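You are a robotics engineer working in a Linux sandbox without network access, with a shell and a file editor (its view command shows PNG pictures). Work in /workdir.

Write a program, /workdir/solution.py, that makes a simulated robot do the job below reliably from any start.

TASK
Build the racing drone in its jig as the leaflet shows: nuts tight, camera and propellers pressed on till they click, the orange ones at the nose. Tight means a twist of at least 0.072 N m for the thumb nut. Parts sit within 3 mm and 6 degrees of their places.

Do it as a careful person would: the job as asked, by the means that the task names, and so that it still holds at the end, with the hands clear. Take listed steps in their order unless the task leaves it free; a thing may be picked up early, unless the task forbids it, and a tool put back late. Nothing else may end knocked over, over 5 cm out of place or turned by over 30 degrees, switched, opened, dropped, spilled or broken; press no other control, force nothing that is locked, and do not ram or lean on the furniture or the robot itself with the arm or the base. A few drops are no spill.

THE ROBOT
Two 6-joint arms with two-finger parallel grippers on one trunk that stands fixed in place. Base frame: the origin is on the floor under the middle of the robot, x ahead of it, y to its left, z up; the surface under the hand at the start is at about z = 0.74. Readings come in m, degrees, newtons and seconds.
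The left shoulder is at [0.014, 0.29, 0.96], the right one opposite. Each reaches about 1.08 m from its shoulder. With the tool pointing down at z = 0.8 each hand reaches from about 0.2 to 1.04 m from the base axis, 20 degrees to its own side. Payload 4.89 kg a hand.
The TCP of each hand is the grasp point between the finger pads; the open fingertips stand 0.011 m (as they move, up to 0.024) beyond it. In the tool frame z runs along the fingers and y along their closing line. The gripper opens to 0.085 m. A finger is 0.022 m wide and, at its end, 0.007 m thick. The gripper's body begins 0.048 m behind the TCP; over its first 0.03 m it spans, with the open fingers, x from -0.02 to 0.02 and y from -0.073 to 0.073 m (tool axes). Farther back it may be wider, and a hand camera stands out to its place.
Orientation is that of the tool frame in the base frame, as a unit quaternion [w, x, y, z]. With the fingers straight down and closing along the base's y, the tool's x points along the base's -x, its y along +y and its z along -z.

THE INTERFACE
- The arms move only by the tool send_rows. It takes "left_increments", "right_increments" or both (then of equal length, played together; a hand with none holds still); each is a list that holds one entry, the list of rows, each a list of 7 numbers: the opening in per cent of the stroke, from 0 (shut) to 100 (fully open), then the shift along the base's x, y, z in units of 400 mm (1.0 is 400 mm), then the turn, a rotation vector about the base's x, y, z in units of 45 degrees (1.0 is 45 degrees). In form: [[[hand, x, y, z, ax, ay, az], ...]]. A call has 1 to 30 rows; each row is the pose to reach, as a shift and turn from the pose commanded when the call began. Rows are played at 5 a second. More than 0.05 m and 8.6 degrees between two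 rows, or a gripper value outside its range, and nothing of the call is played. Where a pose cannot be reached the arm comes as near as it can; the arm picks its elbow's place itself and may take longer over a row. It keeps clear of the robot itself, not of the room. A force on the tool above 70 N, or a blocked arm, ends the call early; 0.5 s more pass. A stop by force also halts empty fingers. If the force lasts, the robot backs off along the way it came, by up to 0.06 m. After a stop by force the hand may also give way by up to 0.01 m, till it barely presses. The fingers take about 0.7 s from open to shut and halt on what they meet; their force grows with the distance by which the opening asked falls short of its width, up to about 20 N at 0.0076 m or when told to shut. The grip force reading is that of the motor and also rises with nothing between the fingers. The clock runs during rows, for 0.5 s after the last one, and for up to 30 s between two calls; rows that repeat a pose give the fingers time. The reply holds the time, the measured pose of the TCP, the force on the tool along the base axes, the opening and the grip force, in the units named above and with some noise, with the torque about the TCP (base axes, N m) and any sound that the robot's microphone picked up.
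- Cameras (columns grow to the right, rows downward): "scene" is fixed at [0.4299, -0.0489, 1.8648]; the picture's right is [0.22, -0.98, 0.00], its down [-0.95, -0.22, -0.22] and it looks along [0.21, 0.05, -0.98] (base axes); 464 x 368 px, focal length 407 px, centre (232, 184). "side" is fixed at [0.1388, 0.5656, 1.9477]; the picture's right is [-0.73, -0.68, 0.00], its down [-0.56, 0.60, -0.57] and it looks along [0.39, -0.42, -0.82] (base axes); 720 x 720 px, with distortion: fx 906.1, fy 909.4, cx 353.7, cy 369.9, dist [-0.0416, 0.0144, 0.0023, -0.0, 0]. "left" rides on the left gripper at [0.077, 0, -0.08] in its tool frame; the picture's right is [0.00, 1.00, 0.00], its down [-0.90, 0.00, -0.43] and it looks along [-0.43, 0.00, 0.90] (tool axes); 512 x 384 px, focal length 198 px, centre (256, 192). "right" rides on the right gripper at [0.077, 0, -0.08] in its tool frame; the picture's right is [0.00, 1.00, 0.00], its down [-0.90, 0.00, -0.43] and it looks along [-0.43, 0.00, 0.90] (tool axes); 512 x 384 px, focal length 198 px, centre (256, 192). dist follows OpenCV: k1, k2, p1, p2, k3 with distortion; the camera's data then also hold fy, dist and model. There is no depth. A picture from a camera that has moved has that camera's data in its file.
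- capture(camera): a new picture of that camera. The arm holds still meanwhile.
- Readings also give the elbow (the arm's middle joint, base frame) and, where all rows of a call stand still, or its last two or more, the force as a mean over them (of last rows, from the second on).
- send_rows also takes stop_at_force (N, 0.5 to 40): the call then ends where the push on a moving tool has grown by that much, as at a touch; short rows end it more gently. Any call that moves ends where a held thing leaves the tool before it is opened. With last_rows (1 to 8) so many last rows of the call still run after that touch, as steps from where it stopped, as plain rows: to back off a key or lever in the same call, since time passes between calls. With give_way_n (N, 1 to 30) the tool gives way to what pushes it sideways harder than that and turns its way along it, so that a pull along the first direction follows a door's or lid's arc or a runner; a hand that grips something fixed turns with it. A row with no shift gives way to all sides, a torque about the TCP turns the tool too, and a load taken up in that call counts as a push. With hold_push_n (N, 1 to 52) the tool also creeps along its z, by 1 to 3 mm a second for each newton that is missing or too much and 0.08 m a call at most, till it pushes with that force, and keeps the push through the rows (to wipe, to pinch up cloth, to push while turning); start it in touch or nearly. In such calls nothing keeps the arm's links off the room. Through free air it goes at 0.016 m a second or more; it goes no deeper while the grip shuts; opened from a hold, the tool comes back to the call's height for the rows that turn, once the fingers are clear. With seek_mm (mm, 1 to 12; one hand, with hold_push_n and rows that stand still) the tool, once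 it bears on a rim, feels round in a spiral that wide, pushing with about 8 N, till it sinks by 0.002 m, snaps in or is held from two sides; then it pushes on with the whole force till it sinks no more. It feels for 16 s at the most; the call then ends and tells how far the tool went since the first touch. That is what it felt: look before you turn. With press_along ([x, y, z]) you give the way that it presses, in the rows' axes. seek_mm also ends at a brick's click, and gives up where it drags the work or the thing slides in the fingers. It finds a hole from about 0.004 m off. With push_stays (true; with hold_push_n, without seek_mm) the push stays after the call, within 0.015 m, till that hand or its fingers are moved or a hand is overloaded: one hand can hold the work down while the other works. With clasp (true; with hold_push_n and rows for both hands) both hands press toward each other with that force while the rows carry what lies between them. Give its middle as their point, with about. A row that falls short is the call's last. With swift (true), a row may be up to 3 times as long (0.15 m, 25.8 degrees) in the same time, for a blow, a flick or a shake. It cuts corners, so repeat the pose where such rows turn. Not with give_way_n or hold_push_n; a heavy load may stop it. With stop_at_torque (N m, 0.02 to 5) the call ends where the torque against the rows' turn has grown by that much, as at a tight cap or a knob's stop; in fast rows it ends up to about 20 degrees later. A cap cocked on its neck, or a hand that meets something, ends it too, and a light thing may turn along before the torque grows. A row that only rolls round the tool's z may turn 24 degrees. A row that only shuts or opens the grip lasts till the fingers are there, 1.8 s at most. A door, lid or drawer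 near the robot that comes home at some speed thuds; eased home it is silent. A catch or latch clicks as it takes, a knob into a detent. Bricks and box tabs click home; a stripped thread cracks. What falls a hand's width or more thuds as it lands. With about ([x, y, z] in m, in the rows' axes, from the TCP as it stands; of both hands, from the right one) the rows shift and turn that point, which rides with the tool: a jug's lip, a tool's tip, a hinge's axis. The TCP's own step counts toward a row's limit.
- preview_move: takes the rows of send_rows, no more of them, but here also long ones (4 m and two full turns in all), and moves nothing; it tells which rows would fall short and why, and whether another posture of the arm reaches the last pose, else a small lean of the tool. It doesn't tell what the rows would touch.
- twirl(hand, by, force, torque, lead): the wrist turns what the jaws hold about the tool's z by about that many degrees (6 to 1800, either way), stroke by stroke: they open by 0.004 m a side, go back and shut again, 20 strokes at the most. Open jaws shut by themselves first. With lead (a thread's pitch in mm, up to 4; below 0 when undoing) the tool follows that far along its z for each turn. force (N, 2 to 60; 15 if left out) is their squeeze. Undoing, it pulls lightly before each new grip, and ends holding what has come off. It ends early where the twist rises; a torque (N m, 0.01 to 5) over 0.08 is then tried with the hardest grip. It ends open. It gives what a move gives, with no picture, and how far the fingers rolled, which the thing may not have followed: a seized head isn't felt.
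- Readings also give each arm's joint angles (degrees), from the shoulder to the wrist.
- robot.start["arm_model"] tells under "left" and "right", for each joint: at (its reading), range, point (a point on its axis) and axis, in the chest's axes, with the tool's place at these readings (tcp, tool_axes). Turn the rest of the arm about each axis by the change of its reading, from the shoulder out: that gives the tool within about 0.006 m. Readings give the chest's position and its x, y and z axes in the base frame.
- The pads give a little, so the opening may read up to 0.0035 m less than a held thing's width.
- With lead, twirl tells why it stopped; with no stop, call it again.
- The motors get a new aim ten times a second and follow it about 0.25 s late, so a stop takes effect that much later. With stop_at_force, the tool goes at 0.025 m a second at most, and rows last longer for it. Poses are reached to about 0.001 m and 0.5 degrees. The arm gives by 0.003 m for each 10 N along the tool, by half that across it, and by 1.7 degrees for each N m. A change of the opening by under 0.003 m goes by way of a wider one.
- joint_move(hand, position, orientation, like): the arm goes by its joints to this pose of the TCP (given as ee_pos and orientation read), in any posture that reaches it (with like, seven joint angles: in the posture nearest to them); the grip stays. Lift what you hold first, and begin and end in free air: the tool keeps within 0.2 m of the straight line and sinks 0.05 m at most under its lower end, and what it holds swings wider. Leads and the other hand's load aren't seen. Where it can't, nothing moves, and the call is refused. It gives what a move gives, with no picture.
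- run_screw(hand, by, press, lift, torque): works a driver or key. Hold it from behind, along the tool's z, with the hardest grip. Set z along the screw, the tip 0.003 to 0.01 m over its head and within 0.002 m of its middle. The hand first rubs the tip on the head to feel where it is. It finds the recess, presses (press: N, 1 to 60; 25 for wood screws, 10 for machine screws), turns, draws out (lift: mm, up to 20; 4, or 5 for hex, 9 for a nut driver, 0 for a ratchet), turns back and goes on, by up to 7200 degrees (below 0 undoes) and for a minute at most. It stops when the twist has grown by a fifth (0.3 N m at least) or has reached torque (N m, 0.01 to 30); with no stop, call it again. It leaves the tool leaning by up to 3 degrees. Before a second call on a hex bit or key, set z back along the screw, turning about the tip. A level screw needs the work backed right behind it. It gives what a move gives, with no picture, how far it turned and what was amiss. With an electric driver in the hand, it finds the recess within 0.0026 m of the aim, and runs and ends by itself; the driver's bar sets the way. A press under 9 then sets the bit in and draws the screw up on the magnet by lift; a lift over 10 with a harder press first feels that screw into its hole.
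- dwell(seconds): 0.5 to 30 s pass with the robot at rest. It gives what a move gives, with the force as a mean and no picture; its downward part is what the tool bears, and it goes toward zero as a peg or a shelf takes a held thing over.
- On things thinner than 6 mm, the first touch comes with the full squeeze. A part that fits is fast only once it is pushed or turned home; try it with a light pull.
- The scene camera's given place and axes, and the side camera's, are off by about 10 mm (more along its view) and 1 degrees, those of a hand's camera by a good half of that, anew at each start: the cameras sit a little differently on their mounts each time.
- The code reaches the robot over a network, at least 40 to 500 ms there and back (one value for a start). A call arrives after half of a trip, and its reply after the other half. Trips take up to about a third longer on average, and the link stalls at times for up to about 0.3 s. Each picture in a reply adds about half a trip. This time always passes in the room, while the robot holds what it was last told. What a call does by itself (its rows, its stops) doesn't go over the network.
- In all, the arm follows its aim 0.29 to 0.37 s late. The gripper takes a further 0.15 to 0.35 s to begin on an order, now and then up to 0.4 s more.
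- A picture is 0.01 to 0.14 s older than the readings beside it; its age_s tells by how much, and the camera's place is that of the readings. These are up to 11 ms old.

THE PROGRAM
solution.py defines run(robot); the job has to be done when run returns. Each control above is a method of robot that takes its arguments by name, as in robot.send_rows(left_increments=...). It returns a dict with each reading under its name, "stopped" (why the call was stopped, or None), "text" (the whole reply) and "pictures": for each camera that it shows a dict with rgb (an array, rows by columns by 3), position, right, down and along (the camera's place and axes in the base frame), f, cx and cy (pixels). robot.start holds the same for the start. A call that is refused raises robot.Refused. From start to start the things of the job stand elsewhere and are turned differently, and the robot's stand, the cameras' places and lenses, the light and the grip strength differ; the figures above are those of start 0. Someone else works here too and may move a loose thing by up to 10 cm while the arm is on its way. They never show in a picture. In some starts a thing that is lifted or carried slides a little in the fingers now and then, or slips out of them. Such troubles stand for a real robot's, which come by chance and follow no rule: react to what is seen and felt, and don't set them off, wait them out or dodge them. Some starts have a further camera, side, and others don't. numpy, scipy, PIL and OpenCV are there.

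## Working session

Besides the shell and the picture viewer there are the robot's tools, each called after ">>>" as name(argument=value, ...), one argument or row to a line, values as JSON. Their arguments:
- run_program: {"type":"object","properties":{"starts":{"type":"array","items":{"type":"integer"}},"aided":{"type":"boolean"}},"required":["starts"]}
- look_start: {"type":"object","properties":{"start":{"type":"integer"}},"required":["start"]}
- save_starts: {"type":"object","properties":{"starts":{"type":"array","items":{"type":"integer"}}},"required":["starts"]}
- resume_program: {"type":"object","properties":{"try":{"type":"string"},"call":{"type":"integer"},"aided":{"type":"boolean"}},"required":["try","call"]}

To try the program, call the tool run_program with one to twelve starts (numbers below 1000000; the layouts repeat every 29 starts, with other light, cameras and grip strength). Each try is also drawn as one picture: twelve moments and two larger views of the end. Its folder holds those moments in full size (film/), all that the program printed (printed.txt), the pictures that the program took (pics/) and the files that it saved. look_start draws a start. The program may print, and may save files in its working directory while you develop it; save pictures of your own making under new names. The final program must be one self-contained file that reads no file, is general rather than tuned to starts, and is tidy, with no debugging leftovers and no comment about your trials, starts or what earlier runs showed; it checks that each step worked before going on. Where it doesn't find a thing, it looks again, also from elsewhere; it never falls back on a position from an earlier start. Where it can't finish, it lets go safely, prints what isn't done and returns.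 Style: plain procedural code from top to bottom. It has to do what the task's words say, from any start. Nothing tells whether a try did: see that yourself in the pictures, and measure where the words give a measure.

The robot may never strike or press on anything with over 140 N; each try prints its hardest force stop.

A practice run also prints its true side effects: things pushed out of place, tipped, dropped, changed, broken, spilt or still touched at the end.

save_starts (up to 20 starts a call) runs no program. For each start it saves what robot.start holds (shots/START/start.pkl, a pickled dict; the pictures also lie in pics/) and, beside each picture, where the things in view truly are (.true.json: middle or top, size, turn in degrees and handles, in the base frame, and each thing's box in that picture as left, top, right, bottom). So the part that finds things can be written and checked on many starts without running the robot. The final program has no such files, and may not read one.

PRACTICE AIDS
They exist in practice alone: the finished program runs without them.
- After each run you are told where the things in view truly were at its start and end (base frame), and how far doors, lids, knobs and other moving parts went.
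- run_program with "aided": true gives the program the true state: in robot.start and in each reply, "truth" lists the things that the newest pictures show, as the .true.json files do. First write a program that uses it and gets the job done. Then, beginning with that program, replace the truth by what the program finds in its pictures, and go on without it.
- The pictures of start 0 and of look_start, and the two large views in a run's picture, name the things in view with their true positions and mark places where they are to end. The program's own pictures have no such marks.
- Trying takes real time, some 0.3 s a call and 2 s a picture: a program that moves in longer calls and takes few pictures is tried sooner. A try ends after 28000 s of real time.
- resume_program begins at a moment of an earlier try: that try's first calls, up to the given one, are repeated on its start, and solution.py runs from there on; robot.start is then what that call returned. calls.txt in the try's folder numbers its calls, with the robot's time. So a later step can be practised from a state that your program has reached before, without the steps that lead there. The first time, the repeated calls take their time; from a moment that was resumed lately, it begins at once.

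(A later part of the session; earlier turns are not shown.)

```bash
cd /workdir && cat src/c_sight.py src/d_jig.py
```

```text
# ---------------------------------------------------------------- pictures

TABLE_RGB = np.array([112.0, 134.0, 154.0])
HUES = {RED: (-20, 12, 0.55, 35), ORANGE: (12, 35, 0.62, 70), GOLD: (35, 64, 0.55, 35), GREEN: (90, 168, 0.35, 25),
        TEAL: (168, 192, 0.6, 60), BLUE: (198, 230, 0.68, 55), PURPLE: (236, 300, 0.38, 30)}
GLARES = {GOLD: (35, 64, 0.22, 250), TEAL: (168, 195, 0.25, 140)}
CHANNELS = {WHITE: (0.8, 0, 0), GREY: (0.8, 0, 0), DARK: (1.2, 0, -1.7), RED: (1, -1, 0), ORANGE: (0.7, 0, -0.7),
            GOLD: (0.35, 0.35, -1), GREEN: (-0.4, 1, -1.2), TEAL: (-0.9, 1.2, -0.4), BLUE: (-1.2, 0, 0.8),
            PURPLE: (0.6, -1.6, 0.6)}


def hue_saturation_value(rgb):
    hue, saturation, value = cv2.split(cv2.cvtColor(rgb.astype(np.float32), cv2.COLOR_RGB2HSV))
    return (hue + 40) % 360 - 40, saturation, value


def colours_of(rgb):
    """Sorts the pixels of a balanced picture by colour."""
    hue, saturation, value = hue_saturation_value(rgb)
    colours = np.full(hue.shape, OTHER, np.uint8)
    colours[saturation < 0.22] = GREY
    colours[(saturation < 0.22) & (value > 165)] = WHITE
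    colours[(value < 55) | ((saturation < 0.3) & (value < 80))] = DARK
    colours[(hue > 188) & (hue < 228) & (saturation > 0.13 + 0.2 * np.clip(1.5 - value / 80, 0, 1))
            & (saturation < 0.6) & (value > 55)] = TABLE
    for colour, (first, last, least_saturation, least_value) in [*HUES.items(), *GLARES.items()]:
        colours[(hue >= first) & (hue < last) & (saturation > least_saturation) & (value > least_value)] = colour
    return colours


def picture_of(hand, shot):
    """A hand camera's shot with its colours balanced on the table's, and the fingers masked."""
    turn = Rotation.from_matrix(np.array([shot["right"], shot["down"], shot["along"]]).T).as_rotvec(degrees=True)
    given, read = pose(1000 * np.array(shot["position"]), turn), W["tool"][hand] @ LENS
    W["offsets"][hand].append(np.r_[given[:3, 3] - read[:3, 3], turn_of(given @ inverse(read))])
    hue, saturation, value = hue_saturation_value(shot["rgb"])
    table = shot["rgb"][(hue > 180) & (hue < 235) & (saturation > 0.08) & (saturation < 0.55) & (value > 70)]
    if len(table) > 8000:
        W["tint"][hand] = np.percentile(table, 60, axis=0)
    rgb = (shot["rgb"] * TABLE_RGB / W["tint"][hand]).astype(np.float32)
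    picture = {"hand": hand, "given": given, "rgb": rgb, "colours": colours_of(rgb), "f": shot["f"],
               "centre": np.array([shot["cx"], shot["cy"]]) - 0.5}
    fingers = hand_shape(W["gap"][hand])["solids"][3:]
    picture["colours"][covered(picture, fingers, tool_at(picture), 1 if hand in W["sighted"] else 16)] = UNSEEN
    return picture


def look(hand):
    return picture_of(hand, W["robot"].capture(camera=hand)["pictures"][hand])


def tool_at(picture):
    """Where the tool stood for a picture. The camera's data are finer than the readings but have a steady offset."""
    if picture.get("offsets") != len(W["offsets"][picture["hand"]]):
        offset = np.mean(W["offsets"][picture["hand"]], axis=0)
        lens = pose(turn=-offset[3:]) @ picture["given"]
        lens[:3, 3] = picture["given"][:3, 3] - offset[:3]
        picture.update(tool=lens @ inverse(LENS), offsets=len(W["offsets"][picture["hand"]]))
    return picture["tool"]


def lens_at(picture):
    return tool_at(picture) @ LENS @ W["mount"][picture["hand"]]


def view_of(target, yaw, distance, pitch=0.0):
    """The tool pose whose camera has a target at a distance, in the free part of its picture."""
    tool = flat(0, 0, 0, yaw) @ pose(turn=(0, -pitch, 0)) @ DOWN
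    return pose(target - apply(tool, LENS[:3, 3] + distance * np.array([-0.2, 0, 0.98]))) @ tool


def pixels_of(picture, points, lens=None):
    seen = apply(inverse(lens_at(picture) if lens is None else lens), points)
    return seen[..., :2] / np.maximum(seen[..., 2:], 5) * picture["f"] + picture["centre"]


def rays_of(picture, pixels):
    rays = np.insert((np.asarray(pixels) - picture["centre"]) / picture["f"], 2, 1, axis=-1)
    return unit(rays) @ lens_at(picture)[:3, :3].T


def point_at(picture, pixel, height):
    """The point at a height that shows at a pixel."""
    eye, ray = lens_at(picture)[:3, 3], rays_of(picture, pixel)
    return eye + ray * (height - eye[2]) / min(ray[2], -0.05)


def colours_at(picture, pixels):
    rows, columns = picture["colours"].shape
    column, row = np.moveaxis(np.rint(pixels).astype(int), -1, 0)
    inside = (column >= 0) & (column < columns) & (row >= 0) & (row < rows)
    return np.where(inside, picture["colours"][row.clip(0, rows - 1), column.clip(0, columns - 1)], UNSEEN)


def covered(picture, solids, frame, margin):
    """The pixels that solids at a pose cover, with a margin."""
    mask = np.zeros(picture["colours"].shape, np.uint8)
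    for solid in solids:
        corners = pixels_of(picture, apply(frame, solid["corners"])).clip(-5000, 5000)
        cv2.fillConvexPoly(mask, cv2.convexHull(np.rint(corners).astype(np.int32)), 1)
    return cv2.dilate(mask, np.ones((2 * margin + 1, 2 * margin + 1))) > 0


# ---------------------------------------------------------------- finding a shape in pictures

def votes_for(colour):
    """How each colour seen speaks for a place that should have a colour."""
    votes = np.full(13, -0.3, np.float32)
    votes[[TABLE, UNSEEN, OTHER]] = 0 if colour == GREY else -1, 0, 0.2
    akin = {DARK: [GREY], GREY: [WHITE, DARK, ORANGE], WHITE: [GREY], GREEN: [DARK, GREY, OTHER, BLUE],
            BLUE: [DARK], GOLD: [ORANGE], PURPLE: [DARK], RED: [DARK]}
    votes[akin.get(colour, [])] = 0.8 if colour == GREEN else 0.5
    votes[colour] = 1
    return votes


def likeness(picture, shape, frame, spread=0.0):
    """How well a picture shows a shape at a pose, slid sideways by up to spread. Gives the score and that pose."""
    corners = apply(frame, shape["corners"])
    outline, eye, middle = pixels_of(picture, corners), lens_at(picture)[:3, 3], corners.mean(0)
    step = max(np.ptp(outline, axis=0).max() / 32, 0.8)
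    slack = int(np.ceil(spread * picture["f"] / length(middle - eye) / step))
    axes = [np.arange(-4 - slack, np.ptp(side) // step + 5 + slack) * step + side.min() for side in outline.T]
    grid = np.stack(np.meshgrid(*axes), axis=-1)
    inner = grid[slack:grid.shape[0] - slack, slack:grid.shape[1] - slack]
    rays = rays_of(picture, inner.reshape(-1, 2)) @ frame[:3, :3]
    wanted = cast(shape, apply(inverse(frame), eye), rays)[1].reshape(inner.shape[:2])
    seen, body = colours_at(picture, grid), (wanted != OTHER).astype(np.uint8)
    rim = cv2.dilate(body, np.ones((9, 9))) > cv2.dilate(body, np.ones((5, 5)))
    present = [colour for colour in np.unique(wanted) if colour != OTHER]
    if not present:
        return -1.0, frame
    main = max(present, key=lambda colour: (wanted == colour).sum())
    pairs = [(votes_for(colour)[seen], wanted == colour) for colour in present]
    pairs.append((votes_for(main).clip(0)[seen], rim * -(body.sum() / rim.sum())))
    scores = sum(cv2.matchTemplate(image.astype(np.float32), mask.astype(np.float32), cv2.TM_CCORR)
                 for image, mask in pairs)
    row, column = np.unravel_index(scores.argmax(), scores.shape)
    shifted = pixels_of(picture, middle) + step * (np.array([column, row]) - slack)
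    return scores.max() / body.sum(), pose(point_at(picture, shifted, middle[2]) - middle) @ frame


def edges_of(picture, shape, frame, lens, span):
    """Seeks a shape's outline within span pixels. Gives its points, where they were found and the way across."""
    eye = apply(inverse(frame), lens[:3, 3])
    facing = np.einsum("nij,nj->ni", shape["marks"][:, 2:], eye - shape["marks"][:, 0]) > 0
    outline = facing[:, 0] != facing[:, 1]
    (points, along, first, second), colours = shape["marks"][outline].swapaxes(0, 1), shape["mark_colours"][outline]
    outside = points + 0.3 * unit(first + second)
    depth, behind = cast(shape, eye, unit(outside - eye))
    pixels, ahead, beside = (pixels_of(picture, apply(frame, at), lens) for at in (points, points + along, outside))
    along = unit(ahead - pixels)
    across = along[:, ::-1] * (1, -1)
    across *= np.sign(((beside - pixels) * across).sum(1))[:, None]
    steps = np.arange(-span - 1, span + 1.01, 0.5)
    probes = (pixels[:, None, None] + steps[:, None, None] * across[:, None, None]
              + np.array([-1, 0, 1])[:, None] * along[:, None, None])
    rgb = np.stack([map_coordinates(picture["rgb"][..., k], [probes[..., 1], probes[..., 0]], order=1).mean(2)
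                    for k in range(3)], axis=-1)
    profile = np.einsum("nsk,nk->ns", rgb, np.reshape([CHANNELS[colour] for colour in colours], (-1, 3)))
    fall = profile[:, :-2] - profile[:, 2:]
    fall, steps = (fall[:, :-2] + 2 * fall[:, 1:-1] + fall[:, 2:]) / 4, steps[2:-2]
    peak = (fall * np.exp(-0.5 * (steps / span) ** 2)).argmax(1)
    before, top, after = (fall[np.arange(len(peak)), np.clip(peak + k, 0, len(steps) - 1)] for k in (-1, 0, 1))
    offset = steps[peak] + np.clip(0.25 * (before - after) / np.minimum(before - 2 * top + after, -1e-6), -0.5, 0.5)
    found = pixels + offset[:, None] * across
    visible = (depth > length(points - eye) - 0.3) & (behind != colours)
    visible &= (colours_at(picture, found + across) != UNSEEN) & (colours_at(picture, pixels) != UNSEEN)
    good = visible & (top > 6) & (peak > 0) & (peak < len(steps) - 1)
    return points[good], found[good], across[good], visible.sum()


def fit(pictures, shape, frame, freedom, axes=None, spans=(4, 2.5, 2, 2)):
    """Lays a shape's outline on the edges in pictures. Freedom tells how far it may shift along and turn about the
    axes and, with six more numbers, how far the camera may on its mount. Gives the pose, the change of the mount
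    and the share of the outline that was met."""
    axes = pose(apply(frame, shape["corners"]).mean(0)) if axes is None else axes
    freedom = np.pad(np.array(freedom, float), (0, 12 - len(freedom)))
    free, change = np.eye(12)[freedom > 0] * freedom, np.zeros(12)
    lenses = [lens_at(picture) for picture in pictures]

    def poses(change):
        return axes @ pose(change[:3], change[3:6]) @ inverse(axes) @ frame, pose(change[6:9], change[9:])

    def misses(change):
        placed, mount = poses(change)
        return np.concatenate([((pixels_of(picture, apply(placed, points), lens @ mount) - found) * across).sum(1)
                               for picture, lens, (points, found, across, _) in zip(pictures, lenses, edges)])

    for span in spans:
        placed, mount = poses(change)
        edges = [edges_of(picture, shape, placed, lens @ mount, span) for picture, lens in zip(pictures, lenses)]
        miss = misses(change)
        slopes = np.array([(misses(change + 1e-4 * way) - miss) / 1e-4 for way in free]).T
        so_far, step = change[freedom > 0] / freedom[freedom > 0], np.zeros(len(free))
        for scale in (3, 2, 1, 1, 1, 1):
            weights = 2 / (1 + ((miss + slopes @ step) / (scale * max(0.3, span / 8))) ** 2)
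            step = -np.linalg.solve((slopes.T * weights) @ slopes + np.eye(len(free)),
                                    slopes.T @ (weights * miss) + so_far)
        change = change + step @ free
    met = (np.abs(miss + slopes @ step) < 0.8).sum() / max(sum(edge[3] for edge in edges), 8)
    return (*poses(change), met)


# ---------------------------------------------------------------- the jig and the cameras' mounts

def blobs_of(picture, mask, least, most):
    """The places on the table of a mask's patches whose area lies between two bounds, the largest first."""
    _, _, stats, centres = cv2.connectedComponentsWithStats(mask.astype(np.uint8))
    eye, found = lens_at(picture)[:3, 3], []
    for size, centre in zip(stats[1:, cv2.CC_STAT_AREA], centres[1:]):
        place = point_at(picture, centre, W["table"] + 8)
        area = size * ((place - eye) @ lens_at(picture)[:3, 2] / picture["f"]) ** 2
        if size >= 4 and least < area < most and length(place - eye) < 650:
            found.append((area, place))
    return [place for _, place in sorted(found, key=lambda blob: -blob[0])]


def best_of(results):
    return max(results, key=lambda result: result[0], default=(-1.0, None))


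def match(picture, shape, rests, near, spread, step=15):
    """The pose near a place in which a shape best matches a picture, and its score."""
    middle = (shape["corners"].min(0) + shape["corners"].max(0)) / 2
    frames = [flat(0, 0, W["table"], yaw) @ rest for rest, turn in rests for yaw in range(0, turn, step)]
    rough = [likeness(picture, shape, pose((near - apply(frame, middle)) * (1, 1, 0)) @ frame, spread)
             for frame in frames]
    rough.sort(key=lambda result: -result[0])
    return best_of(likeness(picture, shape, turned(frame, apply(frame, middle), (0, 0, yaw)), 8)
                   for _, frame in rough[:3] for yaw in (0, -step / 3, step / 3))


def spot_jig(picture):
    """The jig's rough pose and its score: white plate, black base and orange socket."""
    dark = cv2.morphologyEx((picture["colours"] == DARK).astype(np.uint8), cv2.MORPH_CLOSE, np.ones((5, 5)))
    results = []
    for place in blobs_of(picture, dark, 2500, 20000):
        score, frame = match(picture, SHAPES["jig"], [(np.eye(4), 360)], place, 35)
        frame, _, met = fit([picture], SHAPES["jig"], frame, (20, 20, 10, 0, 0, 8), spans=(8, 6, 4, 3, 2))
        socket = covered(picture, SHAPES["jig"]["solids"][8:9], frame, 1)
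        if (picture["colours"][socket] == ORANGE).sum() > 0.08 * socket.sum():
            results.append((score * met, frame))
    return best_of(results)


def find_jig():
    """Seeks the jig in the first pictures, then from other places, and parks both hands."""
    first = W["robot"].start["pictures"]
    score, W["jig"] = best_of(spot_jig(picture_of(hand, first[hand])) for hand in HANDS if hand in first)
    for hand in HANDS:
        park(hand)
    for x, y in ((600, 100), (750, 0), (600, 300), (450, 0)):
        for hand in HANDS:
            if score < 0.3:
                glide(hand, hand_pose((x, y * SIDE[hand], 1050)))
                score, W["jig"] = spot_jig(look(hand))
                park(hand)
    return score >= 0.3


def fit_mount(hand, pictures):
    """Fits the jig and a camera's mount to views of the jig. Tells whether they agree."""
    score, frame = best_of(spot_jig(picture) for picture in pictures[:1])
    frame = frame if score > 0.3 else W["jig"]
    for spans, height in (((16, 12, 8, 6, 4, 3), 10), ((3, 2, 2, 2), 0)):
        frame, mount, met = fit(pictures, SHAPES["jig"], frame, (10, 10, height, 0, 0, 3, 8, 8, 10, 1, 1, 1),
                                spans=spans)
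        W["mount"][hand] = W["mount"][hand] @ mount
        if not W["sighted"] and abs(frame[2, 3] - W["table"]) > 2.5:
            W["table"] = frame[2, 3]
        frame[2, 3] = W["table"]
    if met > 0.8:
        W["jig"] = frame
        W["sighted"].add(hand)
    return met > 0.8


def sight_in(hand):
    """Finds how a hand's camera sits on its mount, from views of the jig all round. Gives the pictures."""
    for farther in (0, 40):
        pictures, W["mount"][hand] = [], np.eye(4)
        for yaw, distance, pitch in ((0, 260, 8), (110, 190, 0), (60, 210, 22), (0, 190, 28), (-40, 170, 8),
                                     (-70, 230, 18), (-140, 190, 0)):
            tool = view_of(apply(W["jig"], (0, 0, 15)), yaw * SIDE[hand], distance + farther, pitch)
            if reachable(hand, tool):
                glide(hand, tool)
                pictures.append(look(hand))
        if len(pictures) > 3 and fit_mount(hand, pictures):
            return pictures
    return []


def survey(hand):
    """Pictures of a hand's half of the bench."""
    pictures = []
    for x, y, yaw, pitch in ((170, 320, -110, 14), (90, 190, 0, 12), (-40, 310, 0, 0), (-220, 220, 0, 0)):
        glide(hand, hand_pose(apply(W["jig"], (x, y * SIDE[hand], 250)), yaw * SIDE[hand], (0, -pitch)))
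        pictures.append(look(hand))
    return pictures
```

```bash
cd /workdir && cat src/e_stock.py src/f_plan.py
```

```text
# ---------------------------------------------------------------- what lies on the bench

UPRIGHT = np.eye(4)
LOOKS = {  # how many there are, the colours to seek and their area, and the ways to lie with the yaws that differ
    "top plate": (1, [(DARK,), (DARK, GREY)], 2000, 9000, [(UPRIGHT, 180)]),
    "arm": (4, [(DARK,), (DARK, GREY)], 700, 5000, [(UPRIGHT, 360)]),
    "speed controller": (1, [(BLUE,)], 400, 2600, [(UPRIGHT, 360)]),
    "camera": (1, [(RED,)], 120, 1200, [(UPRIGHT, 360)]),
    "orange propeller": (2, [(ORANGE,)], 500, 2600, [(UPRIGHT, 180)]),
    "teal propeller": (2, [(TEAL,)], 500, 2600, [(UPRIGHT, 180)]),
    "standoff": (4, [(PURPLE,)], 35, 700, [(UPRIGHT, 1), (pose((0, 0, 5.9), (0, 90, 0)), 180)]),
    "nut": (4, [(GOLD,)], 25, 420, [(UPRIGHT, 1)]),
    "flight controller": (1, [(GREEN, WHITE, GREY, DARK, OTHER)], 700, 2600, [(UPRIGHT, 360)]),
}
SURE = 0.55
CELL, MAP_CORNER, MAP_SIZE = 4, np.array([150, -900]), np.array([1200, 1800])
CELLS = np.moveaxis(np.mgrid[:MAP_SIZE[0]:CELL, :MAP_SIZE[1]:CELL], 0, -1) + MAP_CORNER + CELL / 2


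def known_things():
    return [{"kind": "jig", "frame": W["jig"]}] + W["built"] + W["loose"]


def corners_of(part):
    return apply(part["frame"], SHAPES[part["kind"]]["corners"])


def middle_of(part):
    return (corners_of(part).min(0) + corners_of(part).max(0)) / 2


def is_upright(part):
    return part["frame"][2, 2] > 0.9


def floor_under(place):
    """The height of the table at a place, or of the jig's plate."""
    return W["table"] + 7.8 * (np.abs(apply(inverse(W["jig"]), place)[:2]).max() < 107)


def disc(size):
    return cv2.getStructuringElement(cv2.MORPH_ELLIPSE, (size // 2 * 2 + 1,) * 2)


def broad(mask, width):
    """The cells of a map's mask that belong to patches at least so wide."""
    return cv2.morphologyEx(mask.astype(np.uint8), cv2.MORPH_OPEN, disc(width // CELL)) > 0


def silhouettes(picture, things, margin):
    mask = np.zeros(picture["colours"].shape, bool)
    for thing in things:
        mask |= covered(picture, SHAPES[thing["kind"]]["solids"], thing["frame"], margin)
    return mask


def plan_of(picture):
    """A picture's colours laid out on the table's map, with the known things marked."""
    colours = np.where(silhouettes(picture, known_things(), 2), KNOWN, picture["colours"])
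    return colours_at({"colours": colours}, pixels_of(picture, np.insert(CELLS, 2, W["table"], axis=-1)))


def cell_of(place):
    return tuple(((place[:2] - MAP_CORNER).clip(0, MAP_SIZE - 1) // CELL).astype(int))


def in_clear_view(picture, part):
    """Whether a picture looks steeply down on most of a part."""
    sight = middle_of(part) - lens_at(picture)[:3, 3]
    shown = colours_at(picture, pixels_of(picture, corners_of(part))) != UNSEEN
    return shown.mean() > 0.8 and length(sight[:2]) < -0.8 * sight[2]


def measure(pictures, part, spans=(6, 4, 3, 2)):
    """Refines the pose of a part that rests on the table or on another thing, and rates it."""
    shape, middle = SHAPES[part["kind"]], middle_of(part)
    views = [picture for picture in pictures
             if (colours_at(picture, pixels_of(picture, corners_of(part))) != UNSEEN).mean() > 0.6]
    views = sorted(views, key=lambda picture: length(lens_at(picture)[:3, 3] - middle))[:3] or pictures
    yaw = 0 if part["kind"] in ("nut", "standoff") and is_upright(part) else 10
    part["frame"] = fit(views, shape, part["frame"], (8, 8, 6 * (len(views) > 1), 0, 0, yaw), spans=spans)[0]
    height = corners_of(part)[:, 2].min() - floor_under(middle_of(part))
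    part["raw"] = height  # dev
    if height < (1.7 if part["kind"] == "standoff" else 3.5):
        part["frame"] = fit(views, shape, raised(part["frame"], -height), (8, 8, 0, 0, 0, yaw), spans=(3, 2, 2))[0]
    part["score"] = np.mean(sorted(likeness(picture, shape, part["frame"])[0] for picture in views)[-2:])
    return part


def take_stock(pictures):
    """Brings the list of loose parts up to date with new pictures."""
    for picture in pictures:
        W["loose"] = [part for part in W["loose"] if not in_clear_view(picture, part)
                      or likeness(picture, SHAPES[part["kind"]], part["frame"], 4)[0] > 0.15]
    for picture in pictures:
        picture["backdrop"] = broad(~np.isin(plan_of(picture), (TABLE, KNOWN)), 70)
    for kind, (count, seeds, least, most, rests) in LOOKS.items():
        count -= len(of_kind(W["built"], kind))
        for seed, picture in product(seeds, pictures):
            if not count or (GREY in seed and len(of_kind(W["loose"], kind)) >= count):
                break
            sharing = [thing for thing in known_things() if np.isin(seed, SHAPES[thing["kind"]]["colours"]).any()]
            mask = np.isin(picture["colours"], seed) & ~silhouettes(picture, sharing, 3)
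            for place in blobs_of(picture, mask, least, most):
                if not picture["backdrop"][cell_of(place)]:
                    consider(pictures, kind, readings(picture, kind, rests, place, most ** 0.5 / 2.5))
        ranked = sorted(of_kind(W["loose"], kind), key=lambda part: -part["score"])
        W["loose"] = without(W["loose"], *(part for part in ranked[count:] if part["score"] < SURE or not count))


def readings(picture, kind, rests, place, spread):
    """The poses of a part, on the table or on the jig's plate, that would explain a patch seen at a place."""
    frames = []
    for (rest, turn), floor in product(rests, {floor_under(place + (20 * x, 20 * y, 0)) for x, y in CORNERS}):
        near = point_at(picture, pixels_of(picture, place), floor + 8)
        score, frame = match(picture, SHAPES[kind], [(raised(rest, floor - W["table"]), turn)], near, spread)
        if score > 0.25 and floor_under(middle_of({"kind": kind, "frame": frame})) == floor:
            frames.append(frame)
    return [frame for frame in frames if stands_out(picture, kind, frame)]


def stands_out(picture, kind, frame):
    """Whether a match has a colour of its own, or the table or known things all round it."""
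    solids = SHAPES[kind]["solids"]
    ring = covered(picture, solids, frame, 6) & ~covered(picture, solids, frame, 3)
    ring &= ~silhouettes(picture, known_things(), 2) & (picture["colours"] != UNSEEN)
    return solids[0]["colour"] in (RED, TEAL, PURPLE) or (picture["colours"][ring] != TABLE).sum() <= 0.25 * ring.sum()


def consider(pictures, kind, frames):
    """Lists the best of some matches of one patch, if it bears measuring and beats what is listed at that place."""
    if frames:
        part = max((measure(pictures, {"kind": kind, "frame": frame}) for frame in frames), key=lambda part: part["score"])
        rivals = [other for other in of_kind(W["loose"], kind) if length(middle_of(other) - middle_of(part)) < 14]
        if part["score"] > max([0.27] + [other["score"] for other in rivals]):
            W["loose"] = without(W["loose"], *rivals) + [part]


def of_kind(things, kind):
    return [thing for thing in things if thing["kind"] == kind]


def without(things, *others):
    return [thing for thing in things if not any(thing is other for other in others)]


def map_bench(pictures):
    """Maps the heights of all that is no part: low clutter, the tray, the leaning leaflets and the walls."""
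    plans = np.array([plan_of(picture) for picture in pictures])
    _, patches, stats, _ = cv2.connectedComponentsWithStats((plans == TABLE).any(0).astype(np.uint8))
    W["bare"] = bare = patches == 1 + stats[1:, cv2.CC_STAT_AREA].argmax()
    taken = ~bare & ((~np.isin(plans, (KNOWN, UNSEEN))).sum(0) >= (plans == KNOWN).sum(0))
    tall, depth = broad(taken & ~broad((plans == RED).any(0), 50), 90), np.zeros(bare.shape)
    for row in range(np.argmax(bare.sum(1) > 100) + 10, len(depth)):
        depth[row] = (depth[row - 1] + CELL) * (tall[max(row - 10, 0):row + 10].any(0) & taken[row])
    heights = np.maximum(12 * broad(taken, 8), 35 * (broad(taken, 70) & (depth == 0)))
    heights = np.maximum(heights, cv2.dilate(np.minimum(1.8 * depth, 300), disc(3)))
    W["bench"] = np.kron(heights, np.ones((CELL, CELL))).astype(np.float32)
    for hand in HANDS:
        W["wall"][hand] = np.percentile((bare * CELLS[..., 1] * SIDE[hand]).max(1)[bare.any(1)], 85)


# ---------------------------------------------------------------- room to work

FIXED, OPENING, TRAVEL_HEIGHT = -1, 9.0, 88.0
MARGINS = ((1.5, np.inf), (3, 22), (6, 8), (11, 2))  # a sideways margin, and the cost of not having it
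AROUND = np.array([(np.cos(angle), np.sin(angle)) for angle in np.arange(8) * np.pi / 4])


def draw_relief():
    """Maps the height of all that stands on the table, and which loose part is on top."""
    heights, owners = np.zeros(MAP_SIZE, np.float32), np.full(MAP_SIZE, FIXED, np.int16)
    things = known_things()
    solids = [(apply(thing["frame"], solid["corners"]), max(number - len(things) + len(W["loose"]), FIXED))
              for number, thing in enumerate(things) for solid in SHAPES[thing["kind"]]["solids"]]
    for corners, owner in sorted(solids, key=lambda solid: solid[0][:, 2].max()):
        outline = cv2.convexHull(np.rint(corners[:, 1::-1] - MAP_CORNER[::-1]).astype(np.int32))
        cv2.fillConvexPoly(heights, outline, corners[:, 2].max() - W["table"])
        cv2.fillConvexPoly(owners, outline, owner)
    owners[W["bench"] > heights] = FIXED
    W.update(heights=np.maximum(heights, W["bench"]), owners=owners, drawn=list(W["loose"]), costs={})


def struck_by(points, margin, part):
    """The owners of all that reaches up to some points, within a sideways margin, but for one part."""
    cells = np.rint(points[:, :2] - MAP_CORNER).astype(int).clip(12, MAP_SIZE - 13)
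    (first, left), (last, right) = cells.min(0) - 12, cells.max(0) + 13
    low = points[:, 2] - W["table"] - 0.3 < W["heights"][first:last, left:right].max()
    rows, columns = np.moveaxis(cells[low, None] + np.rint(margin * AROUND).astype(int), -1, 0)
    struck = W["heights"][rows, columns] > points[low, 2:] - W["table"] - 0.3
    return {owner for owner in np.unique(W["owners"][rows, columns][struck])
            if owner == FIXED or W["drawn"][owner] is not part}


@lru_cache(None)
def hand_points(width):
    """Points on the hand, both shut on a width and opened from it."""
    return np.vstack([skin_of(hand_shape(width + OPENING)), skin_of(shape_of(*hand_shape(width)["solids"][4::4]))])


def overhead(tool, points):
    """The pose above another one, in which points that ride on the tool are at travelling height."""
    return raised(tool, max(0, W["table"] + TRAVEL_HEIGHT - apply(tool, points)[:, 2].min()))


def cost_of_pose(hand, tool, width, part):
    """What it costs to have the hand at a pose, and the loose parts that are in the way there."""
    key = hand, width, id(part), np.rint(tool * 20 + 0.01).astype(int).tobytes()
    if key not in W["costs"]:
        fits = reachable(hand, tool) and reachable(hand, raised(tool, TRAVEL_HEIGHT))
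        W["costs"][key] = cost_of_room(apply(tool, hand_points(width)), part) if fits else (np.inf, [])
    return W["costs"][key]


def cost_of_room(points, part):
    for margin, cost in MARGINS:
        owners = struck_by(points, margin, part)
        if owners and cost == np.inf and FIXED not in owners:
            return 150 * len(owners), [W["drawn"][owner] for owner in owners]
        if owners:
            return cost, []
    return 0, []


def crowding(part, frame, margin, height):
    """The loose parts that would touch a part at a pose, higher up than a height."""
    points = apply(raised(frame, height), SKINS[part["kind"]])
    return [W["drawn"][owner] for owner in struck_by(points, 1, part) | struck_by(points, margin, part)
            if owner != FIXED]


def travel(hand, goal, gap=None):
    """Takes a hand up, across and down to a pose, round the leaflets, with the other hand out of its way."""
    for other in HANDS:
        if other != hand:
            park(other)
    draw_relief()
    load, points = W["load"][hand], hand_points(round(max(W["gap"][hand] - OPENING, 1)))[::3]
    if load:
        points = np.vstack([points, apply(inverse(load["hold"]), SKINS[load["kind"]][::3])])
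    ends = [overhead(tool, points) for tool in (W["aim"][hand], goal)]
    for back in (0, 60, 120, 200):
        way = [ends[0], *(pose((-back, 0, 0)) @ end for end in ends if back), ends[1]]
        path = [tool for first, second in zip(way, way[1:]) for tool in line(hand, first, second, 20)]
        if not any(struck_by(apply(raised(tool, -4), points), 3 if back else 8, None)
                   or not reachable(hand, tool) for tool in path[1:-2]):
            break
    else:
        way = ends
    stops = [tool for tool, before in zip(way + [goal], [W["aim"][hand]] + way) if max(apart(tool, before)) > 0.5]
    if stops or gap is not None:
        glide(hand, *stops, gap=gap)
    return apart(W["tool"][hand], goal)[0] < 10


def view(target, distance, yaws=range(-150, 180, 30), pitches=(0, 15, 30, 45)):
    """A picture of a place, from the handiest pose in reach. Gives None where there is no such pose."""
    draw_relief()
    options = []
    for hand, yaw, pitch in product(HANDS, yaws, pitches):
        tool = view_of(target, yaw, distance, pitch)
        if reachable(hand, tool):
            options.append((cost_of_going(hand, tool) + pitch, hand, tool))
    for _, hand, tool in sorted(options, key=lambda option: option[0]):
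        if not struck_by(apply(raised(tool, -10), hand_points(76)), 11, None):
            return look(hand) if travel(hand, tool, 85) else None
    return None


# ---------------------------------------------------------------- choosing a grip

ALL_ROUND, FINE_PITCHES = range(0, 360, 15), (0, 8, 16, -8, -16)
GRIPS = {  # the place along the part, the width there, the height of the tips and the hand's yaws
    "arm": [(83, 16, 1.2, (0, 180))],
    "speed controller": [(0, 42, 1.0, (0, 180))],
    "flight controller": [(0, 38, 1.0, (0, 90, 180, 270))],
    "camera": [(0, 18, 10, (0, 180))],
    "standoff": [(0, 12, 20, ALL_ROUND)],
    "top plate": [(0, 36, 4.2, (0, 180)), (0, 40, 4.2, (90, 270))],
    "nut": [(0, 15, 2.5, ALL_ROUND)],
    "orange propeller": [(0, 14, 9.5, range(0, 360, 30))],
    "teal propeller": [(0, 14, 9.5, range(0, 360, 30))],
}
ROUGH_GRIPS = {"arm": [(125, 26, 11, ALL_ROUND)], "camera": [(-3, 30, 10, ALL_ROUND)]}  # only to shift a part
LYING_GRIPS = {"standoff": [(7, 12, 1.2, (0, 180))]}


@lru_cache(None)
def hold_at(along, width, height, yaw, pitch):
    """The tool's pose in a part's frame. Pitched fingers have their lower corner near the place of the grip."""
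    slope = np.radians(pitch)
    ahead = 11 * np.cos(slope) * np.clip(pitch / 25, -0.7, 0.7)
    return (flat(along, 0, 0, yaw) @ pose((ahead, 0, height + 11 * abs(np.sin(slope))), (0, -pitch, 0)) @ DOWN
            @ pose((0, 0, -reach_of_tips(width))))


def holds_on(part, pitches, rough):
    """The ways to hold a part as it lies: a cost, the width and the tool's pose in the part's frame."""
    grips, level = GRIPS[part["kind"]] + ROUGH_GRIPS.get(part["kind"], []) * rough, np.eye(4)
    if not is_upright(part):
        grips, (x, y, _), axis = LYING_GRIPS[part["kind"]] * rough, middle_of(part), part["frame"][:3, 2]
        heading = np.degrees(np.arctan2(axis[1], axis[0]))
        level = inverse(part["frame"]) @ flat(x, y, corners_of(part)[:, 2].min(), heading)
    return [(abs(pitch) * (1.2 if pitch > 0 else 1.4) + 15 * number * rough, width,
             level @ hold_at(along, width, height, yaw, pitch))
            for number, (along, width, height, yaws) in enumerate(grips) for yaw in yaws for pitch in pitches]


def cost_of_turning(hand, first, second):
    return abs(unwound_yaw(hand, first) - unwound_yaw(hand, second)) / 25


def cost_of_going(hand, tool):
    wrong_side = max(0, (W["jig"][1, 3] - tool[1, 3]) * SIDE[hand])
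    return cost_of_turning(hand, W["aim"][hand], tool) + (apart(W["aim"][hand], tool)[0] + 5 * wrong_side) / 150


def cost_of_failures(part, hold):
    """A part that could not be gripped is tried last, and in another way."""
    return sum(10 + 25 * (apart(hold, failed)[1] < 50) for failed in part.get("failures", []))


def best_move(parts, goals, pitches, rough=False):
    """The cheapest way to take one of some parts to one of some poses, or None."""
    starts = [(cost + cost_of_going(hand, part["frame"] @ hold) + cost_of_failures(part, hold), part, hand, width, hold)
              for part in parts for cost, width, hold in holds_on(part, pitches, rough) for hand in HANDS
              if reachable(hand, part["frame"] @ hold)]
    best = {"cost": np.inf}
    for cost, part, hand, width, hold in sorted(starts, key=lambda start: start[0]):
        if cost >= best["cost"]:
            break
        taking, first = cost_of_pose(hand, part["frame"] @ hold, width, part)
        for goal in goals if cost + taking < best["cost"] else []:
            leaving, second = cost_of_pose(hand, goal @ hold, width, part)
            total = cost + taking + leaving
            if total < best["cost"]:
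                total += cost_of_turning(hand, part["frame"] @ hold, goal @ hold)
            if total < best["cost"]:
                best = {"cost": total, "part": part, "hand": hand, "width": width, "hold": hold, "goal": goal,
                        "rough": rough, "in the way": first + second}
    return best if "part" in best else None


def free_spots(part):
    """Poses on the bare table with room all round for a part, those near the jig first."""
    empty = W["bare"] & (W["heights"].reshape(-1, CELL, W["bare"].shape[1], CELL).max((1, 3)) == 0)
    room = CELL * cv2.distanceTransform(empty.astype(np.uint8), cv2.DIST_L2, 5)
    corners = SHAPES[part["kind"]]["corners"]
    middle = (corners.min(0) + corners.max(0)) / 2 * (1, 1, 0)
    places = CELLS[room > length((corners - middle)[:, :2]).max() + 30]
    handy = (3 * W["jig"][:2, 3] + middle_of(part)[:2]) / 4 - (120, 0)
    spots = []
    while len(places) and len(spots) < 6:
        spots.append(places[length(places - handy).argmin()])
        places = places[length(places - spots[-1]) > 70]
    return [[flat(x, y, W["table"], yaw) @ pose(-middle) for yaw in range(0, 360, 30)] for x, y in spots]


def move_aside(part, seats=None):
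    """A move that stands a part on a free spot, if possible one from which it can go to a seat."""
    pitches = (0, 12, 24, 36, 48, 60, -12, -24, -36, -48, -60) if is_upright(part) else (35, -55, 45, -45)
    for goals, _ in product(free_spots(part), range(1 if is_upright(part) else 2)):
        if not is_upright(part):
            part["frame"] = part["frame"] @ pose((0, 0, 29.8), (180, 0, 0))
        move = best_move([part], goals, pitches, rough=True)
        while move and seats and not best_move([{"kind": part["kind"], "frame": move["goal"]}], seats, FINE_PITCHES):
            goals = without(goals, move["goal"])
            move = best_move([part], goals, pitches, rough=True)
        if move:
            return move
    return None
```

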